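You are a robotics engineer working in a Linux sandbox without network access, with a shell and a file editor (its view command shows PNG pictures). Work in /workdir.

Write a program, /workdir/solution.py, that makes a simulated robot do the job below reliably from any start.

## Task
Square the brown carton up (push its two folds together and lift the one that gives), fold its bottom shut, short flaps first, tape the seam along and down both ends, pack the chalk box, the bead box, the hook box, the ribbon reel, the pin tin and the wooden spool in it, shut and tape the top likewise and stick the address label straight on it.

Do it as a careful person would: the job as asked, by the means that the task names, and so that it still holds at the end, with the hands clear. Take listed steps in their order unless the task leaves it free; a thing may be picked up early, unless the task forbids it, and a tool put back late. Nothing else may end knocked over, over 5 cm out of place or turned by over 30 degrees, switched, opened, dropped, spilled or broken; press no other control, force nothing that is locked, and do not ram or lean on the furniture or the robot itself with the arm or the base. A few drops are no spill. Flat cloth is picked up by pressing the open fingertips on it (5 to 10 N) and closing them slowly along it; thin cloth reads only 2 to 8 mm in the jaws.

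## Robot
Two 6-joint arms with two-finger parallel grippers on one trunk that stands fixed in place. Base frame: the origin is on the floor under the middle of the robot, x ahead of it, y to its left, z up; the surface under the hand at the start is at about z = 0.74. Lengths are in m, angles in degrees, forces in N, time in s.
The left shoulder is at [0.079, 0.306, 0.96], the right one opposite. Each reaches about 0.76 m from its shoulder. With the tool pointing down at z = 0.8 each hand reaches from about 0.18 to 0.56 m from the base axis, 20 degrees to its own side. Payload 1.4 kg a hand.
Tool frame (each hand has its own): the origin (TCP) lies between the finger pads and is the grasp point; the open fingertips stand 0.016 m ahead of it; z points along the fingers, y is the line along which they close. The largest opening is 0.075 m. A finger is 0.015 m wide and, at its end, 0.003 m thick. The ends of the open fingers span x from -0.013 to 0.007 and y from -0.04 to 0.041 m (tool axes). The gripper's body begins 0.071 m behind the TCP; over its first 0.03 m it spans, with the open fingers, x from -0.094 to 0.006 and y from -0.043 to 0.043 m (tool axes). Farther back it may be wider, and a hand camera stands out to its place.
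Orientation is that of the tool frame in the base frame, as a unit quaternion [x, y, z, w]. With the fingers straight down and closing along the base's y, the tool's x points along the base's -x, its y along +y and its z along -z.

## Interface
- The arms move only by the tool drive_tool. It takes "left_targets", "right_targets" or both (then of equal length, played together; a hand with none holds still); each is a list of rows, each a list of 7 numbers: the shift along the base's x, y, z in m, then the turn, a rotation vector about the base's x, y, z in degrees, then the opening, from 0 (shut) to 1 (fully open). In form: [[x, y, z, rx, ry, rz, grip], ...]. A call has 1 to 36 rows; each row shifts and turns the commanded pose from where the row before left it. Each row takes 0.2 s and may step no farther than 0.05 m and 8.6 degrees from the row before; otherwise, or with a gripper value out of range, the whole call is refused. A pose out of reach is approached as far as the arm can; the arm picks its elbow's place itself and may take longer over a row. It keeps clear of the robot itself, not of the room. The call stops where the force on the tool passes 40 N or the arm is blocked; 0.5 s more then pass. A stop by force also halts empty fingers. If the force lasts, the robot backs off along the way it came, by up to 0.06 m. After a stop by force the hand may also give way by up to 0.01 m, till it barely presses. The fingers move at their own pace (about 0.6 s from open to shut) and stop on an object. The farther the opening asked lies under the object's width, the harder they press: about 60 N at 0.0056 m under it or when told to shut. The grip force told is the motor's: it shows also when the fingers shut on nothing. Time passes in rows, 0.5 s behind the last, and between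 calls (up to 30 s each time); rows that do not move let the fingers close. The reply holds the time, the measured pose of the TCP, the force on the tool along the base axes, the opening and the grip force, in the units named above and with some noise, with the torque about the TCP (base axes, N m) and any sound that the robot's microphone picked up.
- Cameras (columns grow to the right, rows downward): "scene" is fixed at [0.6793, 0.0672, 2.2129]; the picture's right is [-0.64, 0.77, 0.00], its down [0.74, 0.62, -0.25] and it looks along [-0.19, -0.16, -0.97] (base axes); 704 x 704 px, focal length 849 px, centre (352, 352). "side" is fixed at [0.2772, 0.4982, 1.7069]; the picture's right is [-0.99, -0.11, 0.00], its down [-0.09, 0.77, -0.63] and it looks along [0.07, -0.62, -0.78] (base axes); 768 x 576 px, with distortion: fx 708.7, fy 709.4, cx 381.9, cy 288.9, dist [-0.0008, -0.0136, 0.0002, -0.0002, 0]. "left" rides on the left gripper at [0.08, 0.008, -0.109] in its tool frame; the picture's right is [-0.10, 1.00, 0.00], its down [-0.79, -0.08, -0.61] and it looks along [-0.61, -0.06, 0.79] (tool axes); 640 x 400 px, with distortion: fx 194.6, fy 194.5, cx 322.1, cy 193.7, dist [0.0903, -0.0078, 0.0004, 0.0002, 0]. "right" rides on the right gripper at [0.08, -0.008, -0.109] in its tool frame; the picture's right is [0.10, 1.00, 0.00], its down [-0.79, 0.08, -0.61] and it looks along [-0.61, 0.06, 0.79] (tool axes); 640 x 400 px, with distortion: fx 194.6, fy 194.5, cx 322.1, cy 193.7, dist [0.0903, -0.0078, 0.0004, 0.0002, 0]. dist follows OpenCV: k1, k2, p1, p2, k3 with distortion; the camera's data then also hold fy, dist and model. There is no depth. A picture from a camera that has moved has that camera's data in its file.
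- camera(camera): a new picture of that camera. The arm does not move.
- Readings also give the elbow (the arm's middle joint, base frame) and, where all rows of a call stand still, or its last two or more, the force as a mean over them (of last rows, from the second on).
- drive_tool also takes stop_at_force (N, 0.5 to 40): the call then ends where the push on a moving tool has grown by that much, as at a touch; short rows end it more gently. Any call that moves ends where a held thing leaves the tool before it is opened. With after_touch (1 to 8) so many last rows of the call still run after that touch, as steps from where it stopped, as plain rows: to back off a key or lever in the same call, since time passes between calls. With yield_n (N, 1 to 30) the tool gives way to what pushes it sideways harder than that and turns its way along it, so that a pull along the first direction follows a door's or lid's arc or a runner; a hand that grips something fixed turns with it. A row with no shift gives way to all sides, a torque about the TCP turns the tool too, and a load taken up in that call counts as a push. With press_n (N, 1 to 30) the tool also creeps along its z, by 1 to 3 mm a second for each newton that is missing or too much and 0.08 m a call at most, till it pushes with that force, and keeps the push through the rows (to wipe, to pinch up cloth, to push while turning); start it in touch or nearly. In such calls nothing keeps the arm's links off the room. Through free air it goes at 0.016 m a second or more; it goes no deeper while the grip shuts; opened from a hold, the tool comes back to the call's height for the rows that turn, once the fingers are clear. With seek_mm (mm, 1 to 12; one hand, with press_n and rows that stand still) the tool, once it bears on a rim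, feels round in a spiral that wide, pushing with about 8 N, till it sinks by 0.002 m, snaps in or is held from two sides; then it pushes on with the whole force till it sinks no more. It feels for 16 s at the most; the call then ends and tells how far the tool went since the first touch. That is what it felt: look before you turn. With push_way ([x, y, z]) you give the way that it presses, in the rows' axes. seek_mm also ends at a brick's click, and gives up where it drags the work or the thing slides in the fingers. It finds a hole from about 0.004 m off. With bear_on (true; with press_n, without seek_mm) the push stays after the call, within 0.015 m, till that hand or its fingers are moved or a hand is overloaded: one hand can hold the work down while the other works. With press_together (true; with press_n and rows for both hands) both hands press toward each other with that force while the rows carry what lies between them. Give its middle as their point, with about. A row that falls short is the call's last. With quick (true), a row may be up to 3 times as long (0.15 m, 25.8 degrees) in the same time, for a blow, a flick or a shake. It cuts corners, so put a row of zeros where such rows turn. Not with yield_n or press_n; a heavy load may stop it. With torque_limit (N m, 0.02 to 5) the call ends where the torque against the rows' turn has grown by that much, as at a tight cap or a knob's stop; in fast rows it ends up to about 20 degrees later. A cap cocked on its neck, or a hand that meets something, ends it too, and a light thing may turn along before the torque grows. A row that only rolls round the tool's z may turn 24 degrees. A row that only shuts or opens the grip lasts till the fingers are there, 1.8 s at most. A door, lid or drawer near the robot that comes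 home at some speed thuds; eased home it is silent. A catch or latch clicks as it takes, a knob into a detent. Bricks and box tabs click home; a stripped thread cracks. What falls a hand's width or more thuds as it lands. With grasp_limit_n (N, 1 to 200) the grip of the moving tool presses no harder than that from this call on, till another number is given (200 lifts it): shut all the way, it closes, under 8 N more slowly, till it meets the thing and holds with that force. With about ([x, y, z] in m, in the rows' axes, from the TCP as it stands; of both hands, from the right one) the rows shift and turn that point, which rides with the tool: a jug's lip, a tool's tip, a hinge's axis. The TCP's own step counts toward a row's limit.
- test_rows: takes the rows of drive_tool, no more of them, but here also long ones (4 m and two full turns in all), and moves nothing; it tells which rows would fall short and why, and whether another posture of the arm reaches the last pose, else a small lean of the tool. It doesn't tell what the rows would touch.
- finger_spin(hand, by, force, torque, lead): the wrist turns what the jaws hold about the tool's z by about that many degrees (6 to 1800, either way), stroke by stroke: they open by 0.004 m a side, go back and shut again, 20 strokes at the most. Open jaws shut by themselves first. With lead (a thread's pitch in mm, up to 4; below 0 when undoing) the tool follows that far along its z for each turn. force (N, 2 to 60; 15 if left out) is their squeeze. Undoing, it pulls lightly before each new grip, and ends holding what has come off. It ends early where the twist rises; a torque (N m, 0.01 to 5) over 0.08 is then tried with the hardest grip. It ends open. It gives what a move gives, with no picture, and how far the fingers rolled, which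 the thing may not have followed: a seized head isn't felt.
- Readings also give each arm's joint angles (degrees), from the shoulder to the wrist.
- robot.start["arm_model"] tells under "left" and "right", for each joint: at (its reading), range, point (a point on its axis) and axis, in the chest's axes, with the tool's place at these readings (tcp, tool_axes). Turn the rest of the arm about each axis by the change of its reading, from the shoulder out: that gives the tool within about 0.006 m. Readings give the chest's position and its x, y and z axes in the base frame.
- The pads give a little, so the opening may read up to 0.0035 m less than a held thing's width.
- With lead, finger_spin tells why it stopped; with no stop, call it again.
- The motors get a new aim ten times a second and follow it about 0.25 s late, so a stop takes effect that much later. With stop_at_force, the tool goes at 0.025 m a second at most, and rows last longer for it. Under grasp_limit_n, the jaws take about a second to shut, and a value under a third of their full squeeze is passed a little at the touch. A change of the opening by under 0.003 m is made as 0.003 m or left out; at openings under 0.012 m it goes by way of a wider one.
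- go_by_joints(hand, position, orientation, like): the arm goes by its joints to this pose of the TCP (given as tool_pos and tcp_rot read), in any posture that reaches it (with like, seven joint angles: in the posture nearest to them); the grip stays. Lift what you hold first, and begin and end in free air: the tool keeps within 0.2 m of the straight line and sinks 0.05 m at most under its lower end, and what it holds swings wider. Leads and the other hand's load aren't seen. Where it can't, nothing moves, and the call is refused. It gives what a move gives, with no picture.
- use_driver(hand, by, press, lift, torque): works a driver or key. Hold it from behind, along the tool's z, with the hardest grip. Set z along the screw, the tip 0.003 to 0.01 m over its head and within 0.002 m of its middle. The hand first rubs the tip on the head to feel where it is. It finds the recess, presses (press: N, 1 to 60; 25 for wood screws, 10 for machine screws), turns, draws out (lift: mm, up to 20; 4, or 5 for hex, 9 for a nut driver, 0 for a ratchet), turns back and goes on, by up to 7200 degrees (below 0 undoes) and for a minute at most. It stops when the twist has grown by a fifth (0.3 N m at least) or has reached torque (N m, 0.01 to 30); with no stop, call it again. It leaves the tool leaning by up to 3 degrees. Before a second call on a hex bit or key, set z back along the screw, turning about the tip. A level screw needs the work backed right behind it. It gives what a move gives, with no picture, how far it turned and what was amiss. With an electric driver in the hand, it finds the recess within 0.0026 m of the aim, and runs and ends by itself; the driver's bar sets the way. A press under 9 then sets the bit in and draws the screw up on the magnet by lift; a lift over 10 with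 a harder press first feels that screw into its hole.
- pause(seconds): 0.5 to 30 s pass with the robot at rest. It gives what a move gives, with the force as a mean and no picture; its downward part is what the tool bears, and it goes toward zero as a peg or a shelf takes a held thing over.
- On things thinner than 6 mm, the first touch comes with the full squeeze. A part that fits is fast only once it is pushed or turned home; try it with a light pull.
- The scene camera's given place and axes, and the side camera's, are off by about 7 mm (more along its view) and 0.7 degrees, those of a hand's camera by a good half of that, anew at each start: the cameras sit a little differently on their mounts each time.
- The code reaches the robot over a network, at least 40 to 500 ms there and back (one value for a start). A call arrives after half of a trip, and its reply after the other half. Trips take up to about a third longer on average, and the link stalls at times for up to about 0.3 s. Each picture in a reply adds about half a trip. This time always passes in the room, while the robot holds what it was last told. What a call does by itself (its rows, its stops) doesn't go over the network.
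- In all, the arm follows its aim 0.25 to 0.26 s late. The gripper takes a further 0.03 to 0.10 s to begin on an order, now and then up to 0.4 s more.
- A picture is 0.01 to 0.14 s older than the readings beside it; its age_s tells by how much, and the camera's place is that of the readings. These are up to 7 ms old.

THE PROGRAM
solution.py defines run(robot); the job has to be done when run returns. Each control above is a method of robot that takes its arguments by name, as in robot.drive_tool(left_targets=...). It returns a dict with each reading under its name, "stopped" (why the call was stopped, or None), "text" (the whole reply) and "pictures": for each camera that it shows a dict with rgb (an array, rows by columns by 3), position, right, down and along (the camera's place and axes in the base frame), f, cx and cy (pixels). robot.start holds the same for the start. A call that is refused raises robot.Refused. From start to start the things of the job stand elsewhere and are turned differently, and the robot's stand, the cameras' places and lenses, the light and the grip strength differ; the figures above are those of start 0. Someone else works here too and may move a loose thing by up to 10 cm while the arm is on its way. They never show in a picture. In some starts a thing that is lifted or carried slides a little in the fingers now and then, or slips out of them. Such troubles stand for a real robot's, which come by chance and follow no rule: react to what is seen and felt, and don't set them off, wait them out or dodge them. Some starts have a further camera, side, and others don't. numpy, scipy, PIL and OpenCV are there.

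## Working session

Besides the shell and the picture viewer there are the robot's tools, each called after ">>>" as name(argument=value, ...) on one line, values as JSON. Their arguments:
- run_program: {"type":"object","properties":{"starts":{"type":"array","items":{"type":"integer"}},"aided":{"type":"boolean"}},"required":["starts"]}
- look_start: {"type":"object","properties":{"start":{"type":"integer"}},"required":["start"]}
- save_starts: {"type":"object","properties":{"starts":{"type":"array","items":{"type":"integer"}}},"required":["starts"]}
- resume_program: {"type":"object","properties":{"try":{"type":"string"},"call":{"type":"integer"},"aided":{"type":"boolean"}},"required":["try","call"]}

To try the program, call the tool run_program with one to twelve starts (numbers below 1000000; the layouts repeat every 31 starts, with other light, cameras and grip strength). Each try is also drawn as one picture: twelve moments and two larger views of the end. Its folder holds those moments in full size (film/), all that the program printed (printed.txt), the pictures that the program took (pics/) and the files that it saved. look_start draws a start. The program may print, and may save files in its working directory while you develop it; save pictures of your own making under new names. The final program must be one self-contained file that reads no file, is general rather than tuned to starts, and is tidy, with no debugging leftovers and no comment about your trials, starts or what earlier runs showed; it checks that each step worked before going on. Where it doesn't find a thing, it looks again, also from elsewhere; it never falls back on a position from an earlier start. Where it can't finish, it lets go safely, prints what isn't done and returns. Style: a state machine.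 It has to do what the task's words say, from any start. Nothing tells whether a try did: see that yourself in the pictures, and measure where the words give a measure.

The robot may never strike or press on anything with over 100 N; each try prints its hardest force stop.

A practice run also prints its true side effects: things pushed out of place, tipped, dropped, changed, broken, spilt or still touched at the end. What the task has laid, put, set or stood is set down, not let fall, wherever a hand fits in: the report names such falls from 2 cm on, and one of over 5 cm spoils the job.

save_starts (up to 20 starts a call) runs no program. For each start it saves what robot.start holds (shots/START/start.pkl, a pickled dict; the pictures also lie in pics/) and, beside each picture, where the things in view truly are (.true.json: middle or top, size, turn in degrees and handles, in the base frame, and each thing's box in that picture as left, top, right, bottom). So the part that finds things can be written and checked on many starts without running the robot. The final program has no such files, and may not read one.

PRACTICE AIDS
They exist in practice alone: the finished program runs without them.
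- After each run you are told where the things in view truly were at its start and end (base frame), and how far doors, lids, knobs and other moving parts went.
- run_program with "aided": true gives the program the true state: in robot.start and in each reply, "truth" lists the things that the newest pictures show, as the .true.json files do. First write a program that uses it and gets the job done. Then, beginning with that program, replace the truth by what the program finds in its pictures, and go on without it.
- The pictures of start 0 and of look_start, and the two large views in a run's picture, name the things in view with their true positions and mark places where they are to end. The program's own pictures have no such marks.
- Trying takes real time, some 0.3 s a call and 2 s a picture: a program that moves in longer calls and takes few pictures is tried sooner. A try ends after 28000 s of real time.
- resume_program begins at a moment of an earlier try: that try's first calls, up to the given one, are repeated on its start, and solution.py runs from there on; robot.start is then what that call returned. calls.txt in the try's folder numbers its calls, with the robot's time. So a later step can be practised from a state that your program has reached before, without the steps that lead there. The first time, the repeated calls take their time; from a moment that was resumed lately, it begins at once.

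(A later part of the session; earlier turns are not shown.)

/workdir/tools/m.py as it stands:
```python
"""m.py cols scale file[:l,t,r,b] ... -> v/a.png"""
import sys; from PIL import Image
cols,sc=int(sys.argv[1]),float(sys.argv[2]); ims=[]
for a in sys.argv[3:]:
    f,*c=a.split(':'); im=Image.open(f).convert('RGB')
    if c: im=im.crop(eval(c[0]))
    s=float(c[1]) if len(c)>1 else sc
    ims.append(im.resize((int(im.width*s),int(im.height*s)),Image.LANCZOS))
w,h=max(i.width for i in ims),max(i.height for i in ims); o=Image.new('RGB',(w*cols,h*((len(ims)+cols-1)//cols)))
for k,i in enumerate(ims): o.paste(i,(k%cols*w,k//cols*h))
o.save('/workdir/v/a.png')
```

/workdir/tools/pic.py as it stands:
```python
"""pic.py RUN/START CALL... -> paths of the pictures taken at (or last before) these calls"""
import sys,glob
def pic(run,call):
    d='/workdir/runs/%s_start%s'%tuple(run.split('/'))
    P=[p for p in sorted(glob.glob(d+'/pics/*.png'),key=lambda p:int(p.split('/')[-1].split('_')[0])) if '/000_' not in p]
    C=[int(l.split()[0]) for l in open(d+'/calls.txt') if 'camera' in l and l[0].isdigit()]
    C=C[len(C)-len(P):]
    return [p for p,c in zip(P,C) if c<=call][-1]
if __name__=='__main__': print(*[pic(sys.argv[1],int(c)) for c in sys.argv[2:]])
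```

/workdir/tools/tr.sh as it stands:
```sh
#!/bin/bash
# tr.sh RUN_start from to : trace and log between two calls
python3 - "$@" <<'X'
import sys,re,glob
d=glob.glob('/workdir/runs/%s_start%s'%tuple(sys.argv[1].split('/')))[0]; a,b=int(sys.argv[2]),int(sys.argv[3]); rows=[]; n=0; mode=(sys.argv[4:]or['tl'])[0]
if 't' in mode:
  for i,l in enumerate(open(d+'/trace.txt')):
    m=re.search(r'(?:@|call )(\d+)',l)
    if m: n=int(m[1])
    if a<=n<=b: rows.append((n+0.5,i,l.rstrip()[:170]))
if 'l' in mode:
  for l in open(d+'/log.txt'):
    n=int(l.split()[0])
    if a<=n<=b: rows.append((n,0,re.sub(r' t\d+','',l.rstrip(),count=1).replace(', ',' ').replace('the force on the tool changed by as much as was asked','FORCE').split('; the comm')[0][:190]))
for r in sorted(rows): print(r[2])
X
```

>>> run_program(starts=[8,27,13,5,10,1,25,3], aided=true)

```text
start 8: the program ran to its end; ended at 1519 s after 883 calls; force stops 0; side effects: none; picture: runs/099_start8/film.png
truly, at the start (base frame, m): brown carton middle [0.489, -0.214, 0.742], turned -65.0 degrees; chalk box middle [0.483, 0.019, 0.752], turned -70.0 degrees; brown carton inside top [0.449, -0.233, 0.818], turned -65.0 degrees; bead box middle [0.556, -0.01, 0.757], turned 76.0 degrees; hook box middle [0.615, 0.156, 0.75], turned 3.0 degrees; ribbon reel middle [0.399, 0.126, 0.754], turned -63.0 degrees; pin tin middle [0.61, 0.073, 0.753], turned 172.0 degrees; wooden spool middle [0.625, -0.013, 0.76], turned 92.0 degrees; address label middle [0.72, 0.041, 0.815], turned -102.0 degrees; brown carton left bottom flap middle [0.398, -0.219, 0.748], turned to 0.0 degrees (shut 90.0, open 0.0); brown carton front bottom flap middle [0.409, -0.252, 0.742], turned to 0.0 degrees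 (shut 90.0, open 0.0); brown carton left wall middle [0.474, -0.182, 0.748], turned to 2.0 degrees (shut 90.0, open 0.0); cone holder middle [0.424, 0.433, 0.757], turned -91.0 degrees; cone holder middle [0.423, 0.373, 0.757], turned -91.0 degrees; brown carton left top flap middle [0.551, -0.146, 0.748], turned to 0.0 degrees (shut 90.0, open 0.0); cone holder middle [0.421, 0.313, 0.757], turned -91.0 degrees
truly, at the end (base frame, m): brown carton middle [0.573, -0.172, 0.792], turned -52.0 degrees; chalk box middle [0.574, -0.234, 0.759], turned -57.0 degrees; brown carton inside top [0.512, -0.219, 0.748], turned -52.0 degrees; bead box middle [0.541, -0.2, 0.76], turned 35.0 degrees; hook box middle [0.506, -0.154, 0.757], turned 126.0 degrees; ribbon reel middle [0.469, -0.195, 0.761], turned -62.0 degrees; pin tin middle [0.531, -0.276, 0.76], turned 127.0 degrees; wooden spool middle [0.488, -0.245, 0.764], turned 33.0 degrees; address label middle [0.49, -0.24, 0.845], turned -142.0 degrees; cone holder middle [0.424, 0.433, 0.757], turned -91.0 degrees; cone holder middle [0.423, 0.373, 0.757], turned -91.0 degrees; cone holder middle [0.421, 0.313, 0.757], turned -91.0 degrees; felt pad middle [0.425, 0.509, 0.744], turned -91.0 degrees; cone holder middle [0.42, 0.253, 0.757], turned -91.0 degrees; spool rod middle [0.513, 0.256, 0.794], turned -91.0 degrees; thread guide bar middle [0.512, 0.471, 0.746], turned -91.0 degrees
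truly, parts that move: brown carton left bottom flap turns from 90 (shut) to 0 (open) degrees: 0 at the start, -0.9 to 165.5 on the way, 89.7 at the end; brown carton front bottom flap turns from 90 (shut) to 0 (open) degrees: 0 at the start, -2.9 to 90.3 on the way, 90 at the end; brown carton left wall turns from 90 (shut) to 0 (open) degrees: 2 at the start, 2 to 92.4 on the way, 88.4 at the end; brown carton left top flap turns from 90 (shut) to 0 (open) degrees: 0 at the start, -0.5 to 146.6 on the way, 89.9 at the end; brown carton back bottom flap turns from 90 (shut) to 0 (open) degrees: 0 at the start, -1.9 to 90.3 on the way, 90 at the end; brown carton front top flap turns from 90 (shut) to 0 (open) degrees: 0 at the start, -1.5 to 90.3 on the way, 90.2 at the end; brown carton back wall turns from 90 (shut) to 0 (open) degrees: 178 at the start, 87.6 to 178 on the way, 91.6 at the end; brown carton back top flap turns from 90 (shut) to 0 (open) degrees: 0 at the start, 0 to 90.3 on the way, 90.2 at the end
@880 Done.
END call 883 t1518 cpu65 mem242 [0.573,

start 27: the program ran to its end; ended at 1291 s after 612 calls; force stops 0; side effects: none; picture: runs/099_start27/film.png
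truly, at the start (base frame, m): brown carton middle [0.375, -0.284, 0.742], turned -80.0 degrees; chalk box middle [0.374, -0.006, 0.752], turned -87.0 degrees; brown carton inside top [0.331, -0.292, 0.818], turned -80.0 degrees; bead box middle [0.617, -0.08, 0.757], turned 79.0 degrees; hook box middle [0.275, -0.058, 0.75], turned -86.0 degrees; ribbon reel middle [0.357, 0.083, 0.754], turned 62.0 degrees; pin tin middle [0.604, 0.063, 0.753], turned 79.0 degrees; wooden spool middle [0.474, 0.105, 0.76], turned -60.0 degrees; address label middle [0.486, -0.062, 0.815], turned -85.0 degrees; cone holder middle [0.293, 0.362, 0.757], turned -92.0 degrees; brown carton left bottom flap middle [0.285, -0.265, 0.748], turned to 0.0 degrees (shut 90.0, open 0.0); cone holder middle [0.291, 0.302, 0.757], turned -92.0 degrees; brown carton front bottom flap middle [0.287, -0.3, 0.742], turned to 0.0 degrees (shut 90.0, open 0.0); felt pad middle [0.296, 0.438, 0.744], turned -92.0 degrees; thread guide bar middle [0.382, 0.399, 0.746], turned -92.0 degrees; brown carton left wall middle [0.368, -0.25, 0.748], turned to 2.0 degrees (shut 90.0, open 0.0)
truly, at the end (base frame, m): brown carton middle [0.47, -0.23, 0.792], turned -72.0 degrees; chalk box middle [0.443, -0.291, 0.759], turned -71.0 degrees; brown carton inside top [0.397, -0.254, 0.748], turned -72.0 degrees; bead box middle [0.426, -0.247, 0.761], turned -158.0 degrees; hook box middle [0.335, -0.001, 0.75], turned -160.0 degrees; ribbon reel middle [0.357, 0.083, 0.754], turned 62.0 degrees; pin tin middle [0.604, 0.063, 0.753], turned 79.0 degrees; wooden spool middle [0.474, 0.105, 0.76], turned -60.0 degrees; address label middle [0.486, -0.061, 0.815], turned -85.0 degrees; brown carton back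 top flap middle [0.327, -0.283, 0.881], turned to 1.0 degrees (shut 90.0, open 0.0); cone holder middle [0.293, 0.362, 0.757], turned -92.0 degrees; brown carton left top flap middle [0.363, -0.15, 0.877], turned to -1.3 degrees (shut 90.0, open 0.0); brown carton right top flap middle [0.432, -0.363, 0.877], turned to 0.5 degrees (shut 90.0, open 0.0); felt pad middle [0.296, 0.438, 0.744], turned -92.0 degrees; thread guide bar middle [0.382, 0.399, 0.746], turned -92.0 degrees; brown carton front top flap middle [0.47, -0.23, 0.881], turned to 0.2 degrees (shut 90.0, open 0.0)
truly, parts that move: brown carton left bottom flap turns from 90 (shut) to 0 (open) degrees: 0 at the start, -0.1 to 165 on the way, 89.8 at the end; brown carton front bottom flap turns from 90 (shut) to 0 (open) degrees: 0 at the start, -2.5 to 90.4 on the way, 90.1 at the end; brown carton left wall turns from 90 (shut) to 0 (open) degrees: 2 at the start, 2 to 90.2 on the way, 87.4 at the end; brown carton left top flap turns from 90 (shut) to 0 (open) degrees: 0 at the start, -3.1 to 0.5 on the way, -1.3 at the end; brown carton front top flap turns from 90 (shut) to 0 (open) degrees: 0 at the start, -0.4 to 2.4 on the way, 0.2 at the end; brown carton back wall turns from 90 (shut) to 0 (open) degrees: 178 at the start, 89.4 to 178 on the way, 92.6 at the end; brown carton back bottom flap turns from 90 (shut) to 0 (open) degrees: 0 at the start, -11.1 to 90.4 on the way, 90.1 at the end; brown carton back top flap turns from 90 (shut) to 0 (open) degrees: 0 at the start, 0 to 1 on the way, 1 at the end
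@266 take_gun: the tape gun is not where it was seen
@437 fetch: the fingers missed the hook box
@473 stow: the hand does not get into the carton
@516 stow: the hand does not get into the carton
@559 stow: the hand does not get into the carton
@601 stow: the hand does not get into the carton
@609 Not done: packing the hook box, packing the ribbon reel, packing the pin tin, packing the wooden spool, s
END call 612 t1289 cpu58 mem259 [0.47, -

start 13: the program ran to its end; ended at 1580 s after 902 calls; force stops 0; side effects: none; picture: runs/099_start13/film.png
truly, at the start (base frame, m): brown carton middle [0.478, -0.051, 0.742], turned -93.0 degrees; chalk box middle [0.445, 0.13, 0.752], turned 64.0 degrees; brown carton inside top [0.433, -0.048, 0.818], turned -93.0 degrees; bead box middle [0.318, 0.27, 0.757], turned -11.0 degrees; hook box middle [0.529, 0.133, 0.75], turned -121.0 degrees; ribbon reel middle [0.405, 0.274, 0.754], turned -13.0 degrees; pin tin middle [0.368, 0.158, 0.753], turned 74.0 degrees; wooden spool middle [0.616, 0.263, 0.76], turned 104.0 degrees; address label middle [0.649, 0.136, 0.815], turned -81.0 degrees; spool rod middle [0.424, 0.354, 0.794], turned -94.0 degrees; spool rod middle [0.466, 0.351, 0.794], turned -94.0 degrees; cone holder middle [0.331, 0.356, 0.757], turned -94.0 degrees; spool rod middle [0.508, 0.348, 0.794], turned -94.0 degrees; brown carton front bottom flap middle [0.389, -0.046, 0.742], turned to 0.0 degrees (shut 90.0, open 0.0); brown carton left bottom flap middle [0.395, -0.011, 0.748], turned to 0.0 degrees (shut 90.0, open 0.0); cone holder middle [0.335, 0.416, 0.757], turned -94.0 degrees
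truly, at the end (base frame, m): brown carton middle [0.544, -0.131, 0.792], turned -45.0 degrees; chalk box middle [0.553, -0.191, 0.759], turned 129.0 degrees; brown carton inside top [0.49, -0.185, 0.748], turned -45.0 degrees; bead box middle [0.525, -0.153, 0.76], turned -139.0 degrees; hook box middle [0.478, -0.112, 0.757], turned -48.0 degrees; ribbon reel middle [0.433, -0.16, 0.761], turned -176.0 degrees; pin tin middle [0.506, -0.232, 0.76], turned 72.0 degrees; wooden spool middle [0.451, -0.226, 0.762], turned -136.0 degrees; address label middle [0.473, -0.214, 0.845], turned -134.0 degrees; spool rod middle [0.424, 0.354, 0.794], turned -94.0 degrees; cone holder middle [0.335, 0.416, 0.757], turned -94.0 degrees; cone holder middle [0.331, 0.356, 0.757], turned -94.0 degrees; spool rod middle [0.466, 0.351, 0.794], turned -94.0 degrees; cone holder middle [0.34, 0.476, 0.757], turned -94.0 degrees; cone holder middle [0.344, 0.536, 0.757], turned -94.0 degrees; spool rod middle [0.508, 0.348, 0.794], turned -94.0 degrees
truly, parts that move: brown carton front bottom flap turns from 90 (shut) to 0 (open) degrees: 0 at the start, -3.3 to 90.3 on the way, 90 at the end; brown carton left bottom flap turns from 90 (shut) to 0 (open) degrees: 0 at the start, -1 to 165.5 on the way, 89.7 at the end; brown carton back bottom flap turns from 90 (shut) to 0 (open) degrees: 0 at the start, -1.5 to 90.3 on the way, 90 at the end; brown carton left wall turns from 90 (shut) to 0 (open) degrees: 2 at the start, 2 to 90.1 on the way, 88.8 at the end; brown carton back wall turns from 90 (shut) to 0 (open) degrees: 178 at the start, 89.9 to 178 on the way, 91.2 at the end; brown carton left top flap turns from 90 (shut) to 0 (open) degrees: 0 at the start, -0.8 to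 146.6 on the way, 89.9 at the end; brown carton front top flap turns from 90 (shut) to 0 (open) degrees: 0 at the start, -1.5 to 90.3 on the way, 90.2 at the end; brown carton back top flap turns from 90 (shut) to 0 (open) degrees: 0 at the start, 0 to 90.3 on the way, 90.2 at the end
@726 fold_long: left hand out of reach, approached as far as the arm can: row 12 (row 12: the arm would meet t
@899 Done.
END call 902 t1580 cpu63 mem233 [0.544,

start 5: the program ran to its end; ended at 714 s after 393 calls; force stops 0; side effects: none; picture: runs/099_start5/film.png
truly, at the start (base frame, m): brown carton middle [0.447, -0.19, 0.742], turned -91.0 degrees; chalk box middle [0.33, 0.073, 0.752], turned 42.0 degrees; brown carton inside top [0.402, -0.189, 0.818], turned -91.0 degrees; bead box middle [0.535, 0.138, 0.757], turned -88.0 degrees; hook box middle [0.371, -0.019, 0.75], turned -128.0 degrees; ribbon reel middle [0.392, 0.196, 0.754], turned 91.0 degrees; pin tin middle [0.503, -0.002, 0.753], turned -73.0 degrees; wooden spool middle [0.616, -0.055, 0.76], turned 162.0 degrees; address label middle [0.657, 0.072, 0.815], turned -93.0 degrees; cone holder middle [0.379, 0.443, 0.757], turned -93.0 degrees; cone holder middle [0.375, 0.383, 0.757], turned -93.0 degrees; cone holder middle [0.372, 0.323, 0.757], turned -93.0 degrees; felt pad middle [0.383, 0.519, 0.744], turned -93.0 degrees; cone holder middle [0.369, 0.263, 0.757], turned -93.0 degrees; brown carton left bottom flap middle [0.362, -0.153, 0.748], turned to 0.0 degrees (shut 90.0, open 0.0); brown carton front bottom flap middle [0.358, -0.188, 0.742], turned to 0.0 degrees (shut 90.0, open 0.0)
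truly, at the end (base frame, m): brown carton middle [0.459, -0.172, 0.866], turned -32.0 degrees; chalk box middle [0.33, 0.073, 0.752], turned 42.0 degrees; brown carton inside top [0.499, -0.107, 0.911], turned -32.0 degrees; bead box middle [0.535, 0.138, 0.757], turned -88.0 degrees; hook box middle [0.371, -0.019, 0.75], turned -128.0 degrees; ribbon reel middle [0.392, 0.196, 0.754], turned 91.0 degrees; pin tin middle [0.506, 0.007, 0.753], turned -84.0 degrees; wooden spool middle [0.404, 0.037, 0.76], turned -148.0 degrees; address label middle [0.657, 0.072, 0.815], turned -93.0 degrees; cone holder middle [0.375, 0.383, 0.757], turned -93.0 degrees; cone holder middle [0.379, 0.443, 0.757], turned -93.0 degrees; brown carton front bottom flap middle [0.472, -0.15, 0.945], turned to 42.6 degrees (shut 90.0, open 0.0); cone holder middle [0.372, 0.323, 0.757], turned -93.0 degrees; spool rod middle [0.462, 0.263, 0.794], turned -93.0 degrees; felt pad middle [0.383, 0.519, 0.744], turned -93.0 degrees; cone holder middle [0.369, 0.263, 0.757], turned -93.0 degrees
truly, parts that move: brown carton left bottom flap turns from 90 (shut) to 0 (open) degrees: 0 at the start, -0.7 to 166.8 on the way, 89.5 at the end; brown carton front bottom flap turns from 90 (shut) to 0 (open) degrees: 0 at the start, -3.2 to 83.5 on the way, 42.6 at the end; brown carton left wall turns from 90 (shut) to 0 (open) degrees: 2 at the start, 2 to 92.4 on the way, 87.4 at the end; brown carton left top flap turns from 90 (shut) to 0 (open) degrees: 0 at the start, 0 to 0 on the way, 0 at the end; brown carton front top flap turns from 90 (shut) to 0 (open) degrees: 0 at the start, 0 to 1.5 on the way, 1.5 at the end; brown carton back bottom flap turns from 90 (shut) to 0 (open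) degrees: 0 at the start, -2.3 to 84.1 on the way, 42.9 at the end; brown carton back wall turns from 90 (shut) to 0 (open) degrees: 178 at the start, 87.6 to 178 on the way, 92.6 at the end; brown carton right bottom flap turns from 90 (shut) to 0 (open) degrees: -0 at the start, -0.7 to 166.4 on the way, 90.4 at the end
@255 tape: stopped in row 35 (right hand): the held thing left the tool; the commanded pose is now the measure
@276 tape: the tape gun was not found
@298 tape: the tape gun was not found
@320 tape: the tape gun was not found
@342 tape: the tape gun was not found
@364 tape: the tape gun was not found
@386 tape: the tape gun was not found
@390 Not done: shutting and taping the bottom, packing the chalk box, packing the bead box, packing the hook b
END call 393 t713 cpu149 mem271 [0.459,

start 10: the program ran to its end; ended at 1528 s after 828 calls; force stops 0; side effects: none; picture: runs/099_start10/film.png
truly, at the start (base frame, m): brown carton middle [0.452, -0.231, 0.742], turned -116.0 degrees; chalk box middle [0.312, 0.013, 0.752], turned 26.0 degrees; brown carton inside top [0.412, -0.211, 0.818], turned -116.0 degrees; bead box middle [0.396, 0.029, 0.757], turned 12.0 degrees; hook box middle [0.505, -0.017, 0.75], turned -82.0 degrees; ribbon reel middle [0.349, 0.142, 0.754], turned -127.0 degrees; pin tin middle [0.541, 0.106, 0.753], turned -166.0 degrees; wooden spool middle [0.591, -0.072, 0.76], turned -36.0 degrees; address label middle [0.655, 0.078, 0.815], turned -94.0 degrees; cone holder middle [0.321, 0.407, 0.757], turned -89.0 degrees; cone holder middle [0.322, 0.347, 0.757], turned -89.0 degrees; felt pad middle [0.32, 0.483, 0.744], turned -89.0 degrees; cone holder middle [0.323, 0.287, 0.757],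 turned -89.0 degrees; thread guide bar middle [0.409, 0.449, 0.746], turned -89.0 degrees; brown carton front bottom flap middle [0.372, -0.192, 0.742], turned to 0.0 degrees (shut 90.0, open 0.0); brown carton left bottom flap middle [0.391, -0.162, 0.748], turned to 0.0 degrees (shut 90.0, open 0.0)
truly, at the end (base frame, m): brown carton middle [0.535, -0.173, 0.792], turned -53.0 degrees; chalk box middle [0.536, -0.233, 0.759], turned -57.0 degrees; brown carton inside top [0.474, -0.22, 0.748], turned -53.0 degrees; bead box middle [0.494, -0.195, 0.76], turned 36.0 degrees; hook box middle [0.464, -0.155, 0.757], turned 125.0 degrees; pin tin middle [0.489, -0.269, 0.76], turned -60.0 degrees; address label middle [0.455, -0.245, 0.845], turned -144.0 degrees; cone holder middle [0.321, 0.407, 0.757], turned -89.0 degrees; cone holder middle [0.322, 0.347, 0.757], turned -89.0 degrees; felt pad middle [0.32, 0.483, 0.744], turned -89.0 degrees; cone holder middle [0.323, 0.287, 0.757], turned -89.0 degrees; thread guide bar middle [0.409, 0.449, 0.746], turned -89.0 degrees; spool rod middle [0.417, 0.234, 0.794], turned -89.0 degrees; brown carton back top flap middle [0.445, -0.245, 0.843], turned to 90.3 degrees (shut 90.0, open 0.0); felt pad middle [0.319, 0.566, 0.744], turned -89.0 degrees; spool rod middle [0.459, 0.235, 0.794], turned -89.0 degrees
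truly, parts that move: brown carton front bottom flap turns from 90 (shut) to 0 (open) degrees: 0 at the start, -2.2 to 90.3 on the way, 90 at the end; brown carton left bottom flap turns from 90 (shut) to 0 (open) degrees: 0 at the start, -0.6 to 166.8 on the way, 89.7 at the end; brown carton left wall turns from 90 (shut) to 0 (open) degrees: 2 at the start, 2 to 90.2 on the way, 88.8 at the end; brown carton back bottom flap turns from 90 (shut) to 0 (open) degrees: 0 at the start, -2.1 to 90.3 on the way, 90 at the end; brown carton back wall turns from 90 (shut) to 0 (open) degrees: 178 at the start, 89.7 to 178 on the way, 91.2 at the end; brown carton right bottom flap turns from 90 (shut) to 0 (open) degrees: -0 at the start, -0 to 166.1 on the way, 89.7 at the end; brown carton left top flap turns from 90 (shut) to 0 (open) degrees: 0 at the start, -0.4 to 146.7 on the way, 90 at the end; brown carton front top flap turns from 90 (shut) to 0 (open) degrees: 0 at the start, -1.5 to 90 on the way, 90 at the end
@825 Done.
END call 828 t1527 cpu60 mem262 [0.535,

start 1: the program ran to its end; ended at 1322 s after 702 calls; force stops 0; side effects: none; picture: runs/099_start1/film.png
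truly, at the start (base frame, m): brown carton middle [0.524, -0.201, 0.742], turned -98.0 degrees; chalk box middle [0.403, -0.031, 0.752], turned 113.0 degrees; brown carton inside top [0.479, -0.195, 0.818], turned -98.0 degrees; bead box middle [0.48, -0.031, 0.757], turned -128.0 degrees; hook box middle [0.719, -0.178, 0.75], turned 111.0 degrees; ribbon reel middle [0.405, 0.104, 0.754], turned 177.0 degrees; pin tin middle [0.554, 0.05, 0.753], turned -111.0 degrees; wooden spool middle [0.687, 0.133, 0.76], turned 1.0 degrees; address label middle [0.739, 0.013, 0.815], turned -92.0 degrees; brown carton front bottom flap middle [0.436, -0.189, 0.742], turned to 0.0 degrees (shut 90.0, open 0.0); brown carton left bottom flap middle [0.445, -0.154, 0.748], turned to 0.0 degrees (shut 90.0, open 0.0); cone holder middle [0.454, 0.379, 0.757], turned -92.0 degrees; felt pad middle [0.456, 0.455, 0.744], turned -92.0 degrees; brown carton back bottom flap middle [0.414, -0.337, 0.751], turned to 0.0 degrees (shut 90.0, open 0.0); cone holder middle [0.452, 0.319, 0.757], turned -92.0 degrees; brown carton left wall middle [0.529, -0.167, 0.748], turned to 2.0 degrees (shut 90.0, open 0.0)
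truly, at the end (base frame, m): brown carton middle [0.544, -0.208, 0.792], turned -81.0 degrees; chalk box middle [0.514, -0.265, 0.759], turned 95.0 degrees; brown carton inside top [0.468, -0.22, 0.748], turned -81.0 degrees; bead box middle [0.515, -0.213, 0.761], turned 8.0 degrees; hook box middle [0.754, -0.131, 0.75], turned 149.0 degrees; ribbon reel middle [0.442, -0.176, 0.761], turned 152.0 degrees; pin tin middle [0.458, -0.272, 0.76], turned 125.0 degrees; wooden spool middle [0.436, -0.232, 0.764], turned 58.0 degrees; address label middle [0.739, 0.013, 0.815], turned -92.0 degrees; brown carton back top flap middle [0.392, -0.236, 0.881], turned to -0.4 degrees (shut 90.0, open 0.0); cone holder middle [0.454, 0.379, 0.757], turned -92.0 degrees; brown carton right top flap middle [0.485, -0.332, 0.877], turned to -0.0 degrees (shut 90.0, open 0.0); cone holder middle [0.452, 0.319, 0.757], turned -92.0 degrees; felt pad middle [0.456, 0.455, 0.744], turned -92.0 degrees; cone holder middle [0.449, 0.259, 0.757], turned -92.0 degrees; brown carton left top flap middle [0.451, -0.111, 0.877], turned to 0.0 degrees (shut 90.0, open 0.0)
truly, parts that move: brown carton front bottom flap turns from 90 (shut) to 0 (open) degrees: 0 at the start, -4.3 to 90.3 on the way, 90.2 at the end; brown carton left bottom flap turns from 90 (shut) to 0 (open) degrees: 0 at the start, 0 to 165.7 on the way, 89.9 at the end; brown carton back bottom flap turns from 90 (shut) to 0 (open) degrees: 0 at the start, -2.2 to 90.3 on the way, 90.2 at the end; brown carton left wall turns from 90 (shut) to 0 (open) degrees: 2 at the start, 2 to 90.8 on the way, 88.3 at the end; brown carton back wall turns from 90 (shut) to 0 (open) degrees: 178 at the start, 89.2 to 178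 on the way, 91.7 at the end; brown carton left top flap turns from 90 (shut) to 0 (open) degrees: 0 at the start, 0 to 0 on the way, 0 at the end; brown carton front top flap turns from 90 (shut) to 0 (open) degrees: 0 at the start, -1.5 to 3 on the way, -1.4 at the end; brown carton right bottom flap turns from 90 (shut) to 0 (open) degrees: -0 at the start, -0 to 164.1 on the way, 89.9 at the end
@37 clear_bench: stopped in row 3 (right hand): the held thing left the tool; the commanded pose is now the me
@57 clear_bench: the fingers missed the hook box
@74 clear_bench: the fingers missed the hook box
@536 fetch: the fingers missed the pin tin
@577 fetch: the wooden spool is not where it was seen
@619 fetch: there is no room to take an item
@629 fetch: there is no room to take an item
@640 fetch: there is no room to take an item
@651 fetch: there is no room to take an item
@662 fetch: there is no room to take an item
@673 fetch: there is no room to take an item
@684 fetch: there is no room to take an item
@699 Not done: packing the hook box, shutting and taping the top, sticking the label on, tidying up.
END call 702 t1321 cpu106 mem262 [0.544,

start 25: the program ran to its end; ended at 1851 s after 1000 calls; force stops 0; side effects: none; picture: runs/099_start25/film.png
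truly, at the start (base frame, m): brown carton middle [0.489, -0.055, 0.742], turned -66.0 degrees; chalk box middle [0.451, 0.167, 0.752], turned -71.0 degrees; brown carton inside top [0.448, -0.073, 0.818], turned -66.0 degrees; bead box middle [0.582, 0.135, 0.757], turned 122.0 degrees; hook box middle [0.48, 0.274, 0.75], turned 143.0 degrees; ribbon reel middle [0.356, 0.239, 0.754], turned 36.0 degrees; pin tin middle [0.681, 0.046, 0.753], turned -151.0 degrees; wooden spool middle [0.404, 0.338, 0.76], turned -3.0 degrees; address label middle [0.632, 0.291, 0.815], turned -55.0 degrees; brown carton left bottom flap middle [0.397, -0.058, 0.748], turned to 0.0 degrees (shut 90.0, open 0.0); brown carton front bottom flap middle [0.408, -0.092, 0.742], turned to 0.0 degrees (shut 90.0, open 0.0); brown carton left wall middle [0.475, -0.023, 0.748], turned to 2.0 degrees (shut 90.0, open 0.0); brown carton back bottom flap middle [0.47, -0.228, 0.751], turned to 0.0 degrees (shut 90.0, open 0.0); brown carton left top flap middle [0.552, 0.012, 0.748], turned to 0.0 degrees (shut 90.0, open 0.0); brown carton back wall middle [0.551, -0.191, 0.751], turned to 178.0 degrees (shut 90.0, open 0.0); brown carton front top flap middle [0.57, -0.018, 0.742], turned to 0.0 degrees (shut 90.0, open 0.0)
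truly, at the end (base frame, m): brown carton middle [0.591, -0.125, 0.792], turned -47.0 degrees; chalk box middle [0.601, -0.19, 0.759], turned 128.0 degrees; brown carton inside top [0.535, -0.177, 0.748], turned -47.0 degrees; bead box middle [0.561, -0.156, 0.76], turned 42.0 degrees; hook box middle [0.523, -0.113, 0.757], turned 133.0 degrees; ribbon reel middle [0.493, -0.16, 0.761], turned -11.0 degrees; pin tin middle [0.56, -0.232, 0.76], turned -27.0 degrees; wooden spool middle [0.512, -0.201, 0.764], turned -81.0 degrees; address label middle [0.515, -0.202, 0.845], turned -137.0 degrees; spool rod middle [0.422, 0.414, 0.794], turned -83.0 degrees; spool rod middle [0.464, 0.419, 0.794], turned -83.0 degrees; cone holder middle [0.33, 0.399, 0.757], turned -83.0 degrees; cone holder middle [0.323, 0.458, 0.757], turned -83.0 degrees; cone holder middle [0.316, 0.518, 0.757], turned -83.0 degrees; spool rod middle [0.505, 0.424, 0.794], turned -83.0 degrees; cone holder middle [0.309, 0.577, 0.757], turned -83.0 degrees
truly, parts that move: brown carton left bottom flap turns from 90 (shut) to 0 (open) degrees: 0 at the start, -1.6 to 163.3 on the way, 89.7 at the end; brown carton front bottom flap turns from 90 (shut) to 0 (open) degrees: 0 at the start, -4.1 to 90.3 on the way, 90 at the end; brown carton left wall turns from 90 (shut) to 0 (open) degrees: 2 at the start, 2 to 89.7 on the way, 88.6 at the end; brown carton back bottom flap turns from 90 (shut) to 0 (open) degrees: 0 at the start, -2.4 to 90.3 on the way, 90 at the end; brown carton left top flap turns from 90 (shut) to 0 (open) degrees: 0 at the start, -1 to 164.3 on the way, 90 at the end; brown carton back wall turns from 90 (shut) to 0 (open) degrees: 178 at the start, 90.3 to 178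 on the way, 91.4 at the end; brown carton front top flap turns from 90 (shut) to 0 (open) degrees: 0 at the start, -3.3 to 90.3 on the way, 90.2 at the end; brown carton back top flap turns from 90 (shut) to 0 (open) degrees: 0 at the start, 0 to 90.3 on the way, 90.3 at the end
@997 Done.
END call 1000 t1850 cpu74 mem242 [0.591,

start 3: the program ran to its end; ended at 2125 s after 1143 calls; force stops 0; side effects: none; picture: runs/099_start3/film.png
truly, at the start (base frame, m): brown carton middle [0.465, -0.066, 0.742], turned -91.0 degrees; chalk box middle [0.454, 0.266, 0.752], turned 180.0 degrees; brown carton inside top [0.421, -0.065, 0.818], turned -91.0 degrees; bead box middle [0.54, 0.298, 0.757], turned -25.0 degrees; hook box middle [0.535, 0.102, 0.75], turned -29.0 degrees; ribbon reel middle [0.614, 0.076, 0.754], turned -4.0 degrees; pin tin middle [0.624, 0.286, 0.753], turned 172.0 degrees; wooden spool middle [0.437, 0.081, 0.76], turned 152.0 degrees; address label middle [0.651, 0.18, 0.815], turned -91.0 degrees; brown carton front bottom flap middle [0.376, -0.064, 0.742], turned to 0.0 degrees (shut 90.0, open 0.0); brown carton left bottom flap middle [0.381, -0.029, 0.748], turned to 0.0 degrees (shut 90.0, open 0.0); brown carton back bottom flap middle [0.373, -0.214, 0.751], turned to 0.0 degrees (shut 90.0, open 0.0); spool rod middle [0.45, 0.365, 0.794], turned -91.0 degrees; cone holder middle [0.357, 0.362, 0.757], turned -91.0 degrees; brown carton left wall middle [0.466, -0.031, 0.748], turned to 2.0 degrees (shut 90.0, open 0.0); brown carton back wall middle [0.462, -0.216, 0.751], turned to 178.0 degrees (shut 90.0, open 0.0)
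truly, at the end (base frame, m): brown carton middle [0.616, -0.091, 0.792], turned -45.0 degrees; chalk box middle [0.58, -0.173, 0.758], turned 137.0 degrees; bead box middle [0.543, -0.143, 0.76], turned 47.0 degrees; hook box middle [0.502, -0.095, 0.757], turned 137.0 degrees; ribbon reel middle [0.462, -0.132, 0.773], turned -44.0 degrees; pin tin middle [0.548, -0.205, 0.759], turned 20.0 degrees; wooden spool middle [0.514, -0.178, 0.761], turned -133.0 degrees; address label middle [0.543, -0.167, 0.845], turned -136.0 degrees; spool rod middle [0.45, 0.365, 0.794], turned -91.0 degrees; cone holder middle [0.359, 0.422, 0.757], turned -91.0 degrees; cone holder middle [0.357, 0.362, 0.757], turned -91.0 degrees; cone holder middle [0.36, 0.482, 0.757], turned -91.0 degrees; spool rod middle [0.492, 0.364, 0.794], turned -91.0 degrees; cone holder middle [0.361, 0.542, 0.757], turned -91.0 degrees; spool rod middle [0.534, 0.363, 0.794], turned -91.0 degrees; rod block middle [0.545, 0.363, 0.754], turned -91.0 degrees
truly, parts that move: brown carton front bottom flap turns from 90 (shut) to 0 (open) degrees: 0 at the start, -3 to 90.3 on the way, 90 at the end; brown carton left bottom flap turns from 90 (shut) to 0 (open) degrees: 0 at the start, -1.4 to 165.9 on the way, 89.7 at the end; brown carton back bottom flap turns from 90 (shut) to 0 (open) degrees: 0 at the start, -2.2 to 90.3 on the way, 90 at the end; brown carton left wall turns from 90 (shut) to 0 (open) degrees: 2 at the start, 2 to 89.8 on the way, 88.6 at the end; brown carton back wall turns from 90 (shut) to 0 (open) degrees: 178 at the start, 90.2 to 178 on the way, 91.4 at the end; brown carton front top flap turns from 90 (shut) to 0 (open) degrees: 0 at the start, -3.4 to 90 on the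 way, 90 at the end; brown carton left top flap turns from 90 (shut) to 0 (open) degrees: 0 at the start, 0 to 160.4 on the way, 89.9 at the end; brown carton back top flap turns from 90 (shut) to 0 (open) degrees: 0 at the start, -3.5 to 90.4 on the way, 90.2 at the end
@118 stand: right hand out of reach, approached as far as the arm can: row 14 (row 14: the arm would meet the 
@320 tape: the tape has not taken hold
@390 tape: the tape does not run along the whole seam and down both ends
@674 stow: the hand does not get into the carton
@758 fetch: the wooden spool is not where it was seen
@809 stow: the hand does not get into the carton
@1140 Done.
END call 1143 t2125 cpu110 mem292 [0.616
```

```bash
cd /workdir; tools/tr.sh 099/5 248 277 tl | cut -c1-175 | grep -v "travel\|go:" | head -50; python3 tools/m.py 2 1 $(python3 tools/pic.py 099/5 264) runs/099_start5/film/$(ls runs/099_start5/film | tail -1)
```

```text
  see@248 tape gun scene 0.92 [2 7] -1
250 lift_gun:16<take_gun:148 R12 [0.3859 -0.5429 0.7692] F[-0.5 -0.6 1.4] w0.0549
251 lift_gun:17<take_gun:148 R1 [0.3864 -0.5442 0.7685] F[-0.1 0.2 0.6] w0.0218
  peek@252 [1 0 0] y-50.0 t90 sk88 fT2
253 lift_gun:24<take_gun:148 R7 [0.3878 -0.5429 0.8175] F[-0.6 -0.1 -4.9] w0.0218
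  peek@254 [1 0 0] y-50.0 t90 sk88 fB43 fT2 rB91 gun err(uvw) [-1  3  2] y28.0 t0 | est y29 t1
== tape call 254 t393 cpu26
Trouble in tape: stopped in row 35 (right hand): the held thing left the tool; the commanded pose is now the measured one
256 free_hands:251<regroup:272 L4 [0.3247 0.4184 1.0815] F[-0.9 0.2 -1.1] w0.0276
257 free_hands:251<regroup:272 R4 [0.4817 -0.4946 1.2582] F[-1.2 0.8 -1.9] w0.0000
258 park:30<free_hands:261 R10 [0.3056 -0.2794 1.1918] F[0.9 -0.4 0.4] w0.0000
259 locate:165<regroup:276 L18 [0.3845 -0.054 1.0482] F[-1.1 1.9 -0.6] w0.0276
260 locate:165<regroup:276 R9 [0.3364 -0.2672 1.0712] F[-0.1 -0.8 1.0] w0.0000
  fit@263 slr (0.497 -0.230 -34) sk76 L91 R93 N42 F28 sup0.06 n126 | [ -18 -111    0] y-32.0 t90 sk87 bB43 fB43 lB90 rB90
  fit@263 slr (0.488 -0.226 -33) sk86 L91 R90 N94 F91 sup0.07 n150 | [ -17 -116    0] y-32.0 t90 sk87 bB43 fB43 lB90 rB90
  fit@263 slr (0.503 -0.108 -32) sk88 L89 R93 N43 F43 sup0.85 n554 | [1 1 0] y-32.0 t90 sk87 bB43 fB43 lB90 rB90
  fit@263 slr (0.502 -0.108 -32) sk87 L87 R93 N99 F43 sup0.71 n466 | [0 1 0] y-32.0 t90 sk87 bB43 fB43 lB90 rB90
  see@264 tape gun scene 0.41 [139 -53] 59
265 views_of:76<find:91 R11 [0.3143 -0.4845 1.0497] F[-1.0 1.1 -1.7] w0.0000
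  see@266 tape gun right 0.42 [111 -56] 47
  see@267 tape gun scene 0.41 [139 -53] 59
268 views_of:76<find:91 R8 [0.1721 -0.5272 0.9679] F[1.4 -0.3 -0.6] w0.0000
  see@269 tape gun right 0.46 [127  53] -155
  see@270 tape gun scene 0.41 [139 -53] 59
271 views_of:76<find:91 R14 [0.4261 -0.4524 1.0123] F[1.2 -1.1 1.3] w0.0000
  see@272 tape gun right 0.32 [-113  135] -176
  see@273 tape gun scene 0.39 [-249  266] -8
274 views_of:76<find:91 R25 [0.2956 -0.449 1.0128] F[0.7 1.3 -0.9] w0.0000
  see@275 tape gun right 0.43 [-60  -6] -35
  see@276 tape gun scene 0.41 [-21  -3] -20
Trouble in tape: the tape gun was not found
   at call 276 find:96<note:99<regroup:278
277 free_hands:251<regroup:272 L4 [0.3859 -0.0543 1.0485] F[-1.5 1.5 -1.4] w0.0276
```

View /workdir/v/a.png

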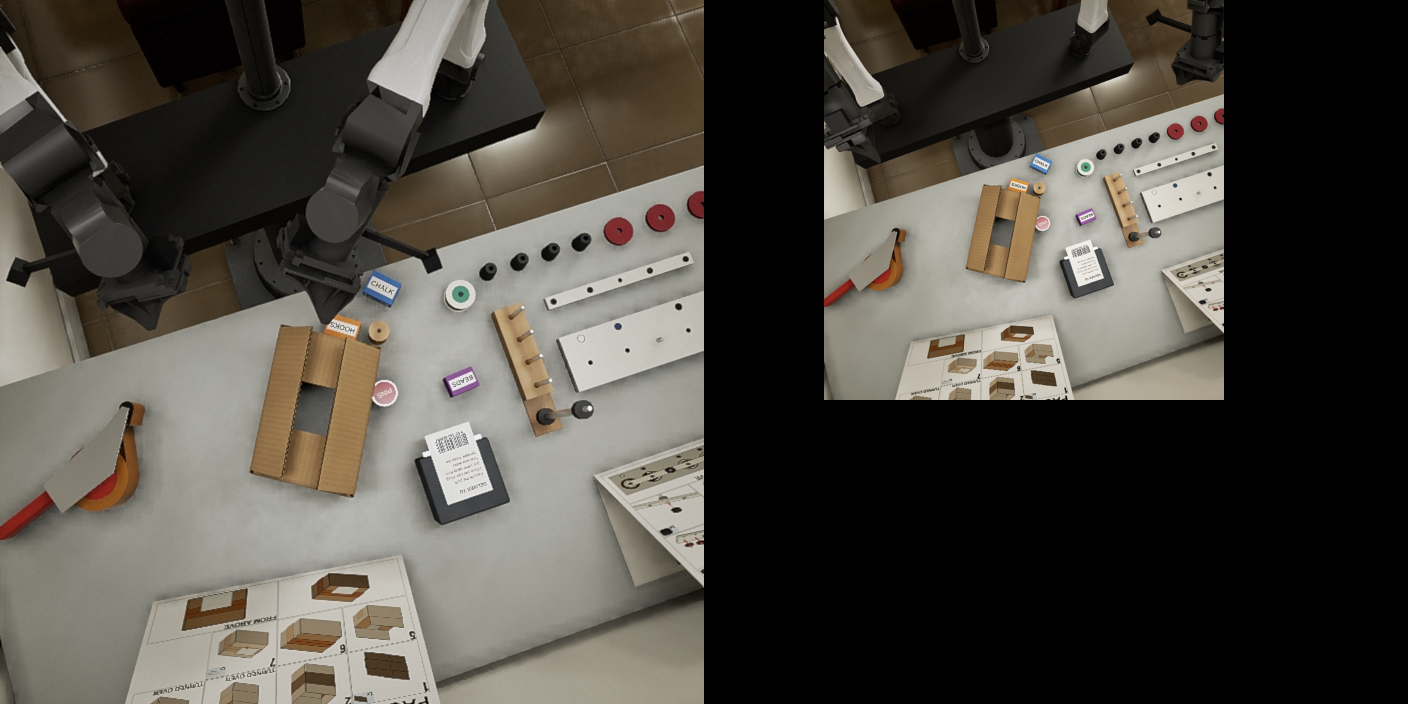

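```bash
cd /workdir; tools/tr.sh 099/1 27 92 t | cut -c1-150 | grep -v "fit@" | head -50; echo; tools/tr.sh 099/27 425 475 t | cut -c1-170 | grep -v "fit@\|peek"; python3 tools/m.py 3 0.7 $(python3 tools/pic.py 099/1 52) $(python3 tools/pic.py 099/1 69) $(python3 tools/pic.py 099/1 700)  $(python3 tools/pic.py 099/27 432) $(python3 tools/pic.py 099/27 462) $(python3 tools/pic.py 099/27 471)
```

```text
  cal [ 1  1  0  3  3 12  0  1  1  4] [-0.003 -0.005  0.     0.     0.     0.55 ]
  see@27 pin tin scene 0.30 [-1  0] 0
  see@28 pin tin scene 0.31 [-1  0] 0
  see@30 pin tin right 0.80 [-2  2] 0
== clear_bench call 30 t66 cpu9
    lift hook box ('right', 26, (-52, 0, np.float64(15.0), 0))
  see@32 hook box right 0.80 [-2  3] 0
    width 0.0393 [ 0.0026 -0.0005 -0.    ]
Trouble in clear_bench: stopped in row 3 (right hand): the held thing left the tool; the commanded pose is now the measured one
   at call 37 run:109<line:115<lift_item:28<clear_bench:48
  see@49 hook box on its side scene 0.56 [ 1 10] -174
  see@49 hook box on its other side scene 0.63 [-1  9] 6
    seek 1.0 [(0.99, ' upright')]
  see@50 pin tin scene 0.31 [-1 -1] 0
  see@50 pin tin scene 0.31 [-1  0] 0
    review pin tin 0.3086 [ 0.0008 -0.0028  0.    ]
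== clear_bench call 50 t102 cpu15
    lift hook box upright ('right', 16, (-49, 0, np.float64(15.0), 0))
  see@52 hook box upright right 0.99 [-3  5] 0
  see@52 hook box upside down right 0.91 [-3  5] 180
  see@52 hook box on its side right 0.63 [-25  15] -6
  see@52 hook box on its other side right 0.67 [-26  15] 176
    width 0.0003 [0.0019 0.0005 0.0058]
Trouble in clear_bench: the fingers missed the hook box
   at call 57 lift_item:25<clear_bench:48
  see@66 hook box on its side scene 0.58 [ 0 11] -175
  see@66 hook box on its other side scene 0.65 [-1 10] 3
    review hook box 1.0114 [0.0186 0.0162 0.    ]
  see@66 pin tin scene 0.31 [-1 -1] 0
  see@66 pin tin scene 0.31 [-1  0] 0
    review pin tin 0.3055 [ 0.0008 -0.0028  0.    ]
== clear_bench call 66 t137 cpu23
    lift hook box upright ('right', 29, (-50, 0, np.float64(15.0), 0))
  see@69 hook box upright right 0.92 [-8  2] 1
  see@69 hook box upside down right 0.85 [-10   2] -177
  see@69 hook box on its side right 0.65 [-34   7] -1
  see@69 hook box on its other side right 0.67 [-36   7] -176
    width 0.0001 [0.003  0.0006 0.005 ]
Trouble in clear_bench: the fingers missed the hook box
   at call 74 lift_item:25<clear_bench:48
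  see@83 hook box on its side scene 0.61 [-1  8] -177
  see@83 hook box on its other side scene 0.69 [-3  8] 3
    review hook box 1.0077 [0.0192 0.0186 0.    ]
  see@83 pin tin scene 0.31 [-1 -1] 0
  see@83 pin tin scene 0.30 [-1  0] 0
    review pin tin 0.3046 [ 0.0008 -0.0028  0.    ]
== clear_bench call 83 t177 cpu30
== make_room call 83 t177 cpu30
  see@86 pin tin scene 0.31 [-1 -1] 0
  see@86 pin tin scene 0.30 [-1  0] 0

== fetch call 429 t906 cpu49
    lift hook box ('right', np.float64(180.0), (4, 0, 0, 0))
  see@431 hook box right 0.82 [-1 -2] 0
    width 0.0 [ 0.0004  0.0006 -0.001 ]
Trouble in fetch: the fingers missed the hook box
   at call 437 lift_item:25<fetch:202
  see@446 hook box scene 0.01 [  7 -75] 11
    review hook box 0.8279 [0.0022 0.0646 0.    ]
== stand call 446 t940 cpu50
== fetch call 447 t940 cpu50
    lift hook box ('right', np.float64(180.0), (4, 0, 0, 0))
  see@451 hook box right 0.82 [-1 -2] 1
    width 0.0372 [0.0005 0.0002 0.0019]
== stow call 455 t968 cpu51
    inside ((-0.055, 0.035, 0), 0, 4, 0, 18) [-0.0096  0.0023  0.0257] [0.3 0.2 1.8]
    inside ((-0.055, 0.035, 0), 0, 4, 0, 18) [-0.0103  0.0011  0.0266] [ 0.3 -0.1  1.1]
    inside ((-0.055, 0.035, 0), 0, 4, 0, 18) [ 0.0001 -0.      0.0254] [ 0.8 -0.8 -0.1]
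    inside ((-0.055, 0.035, 0), 0, 4, 0, 18) [-0.0042  0.0008  0.0259] [-0.4 -0.6  0.9]
Trouble in stow: the hand does not get into the carton
   at call 473 set_inside:75<stow:218
```

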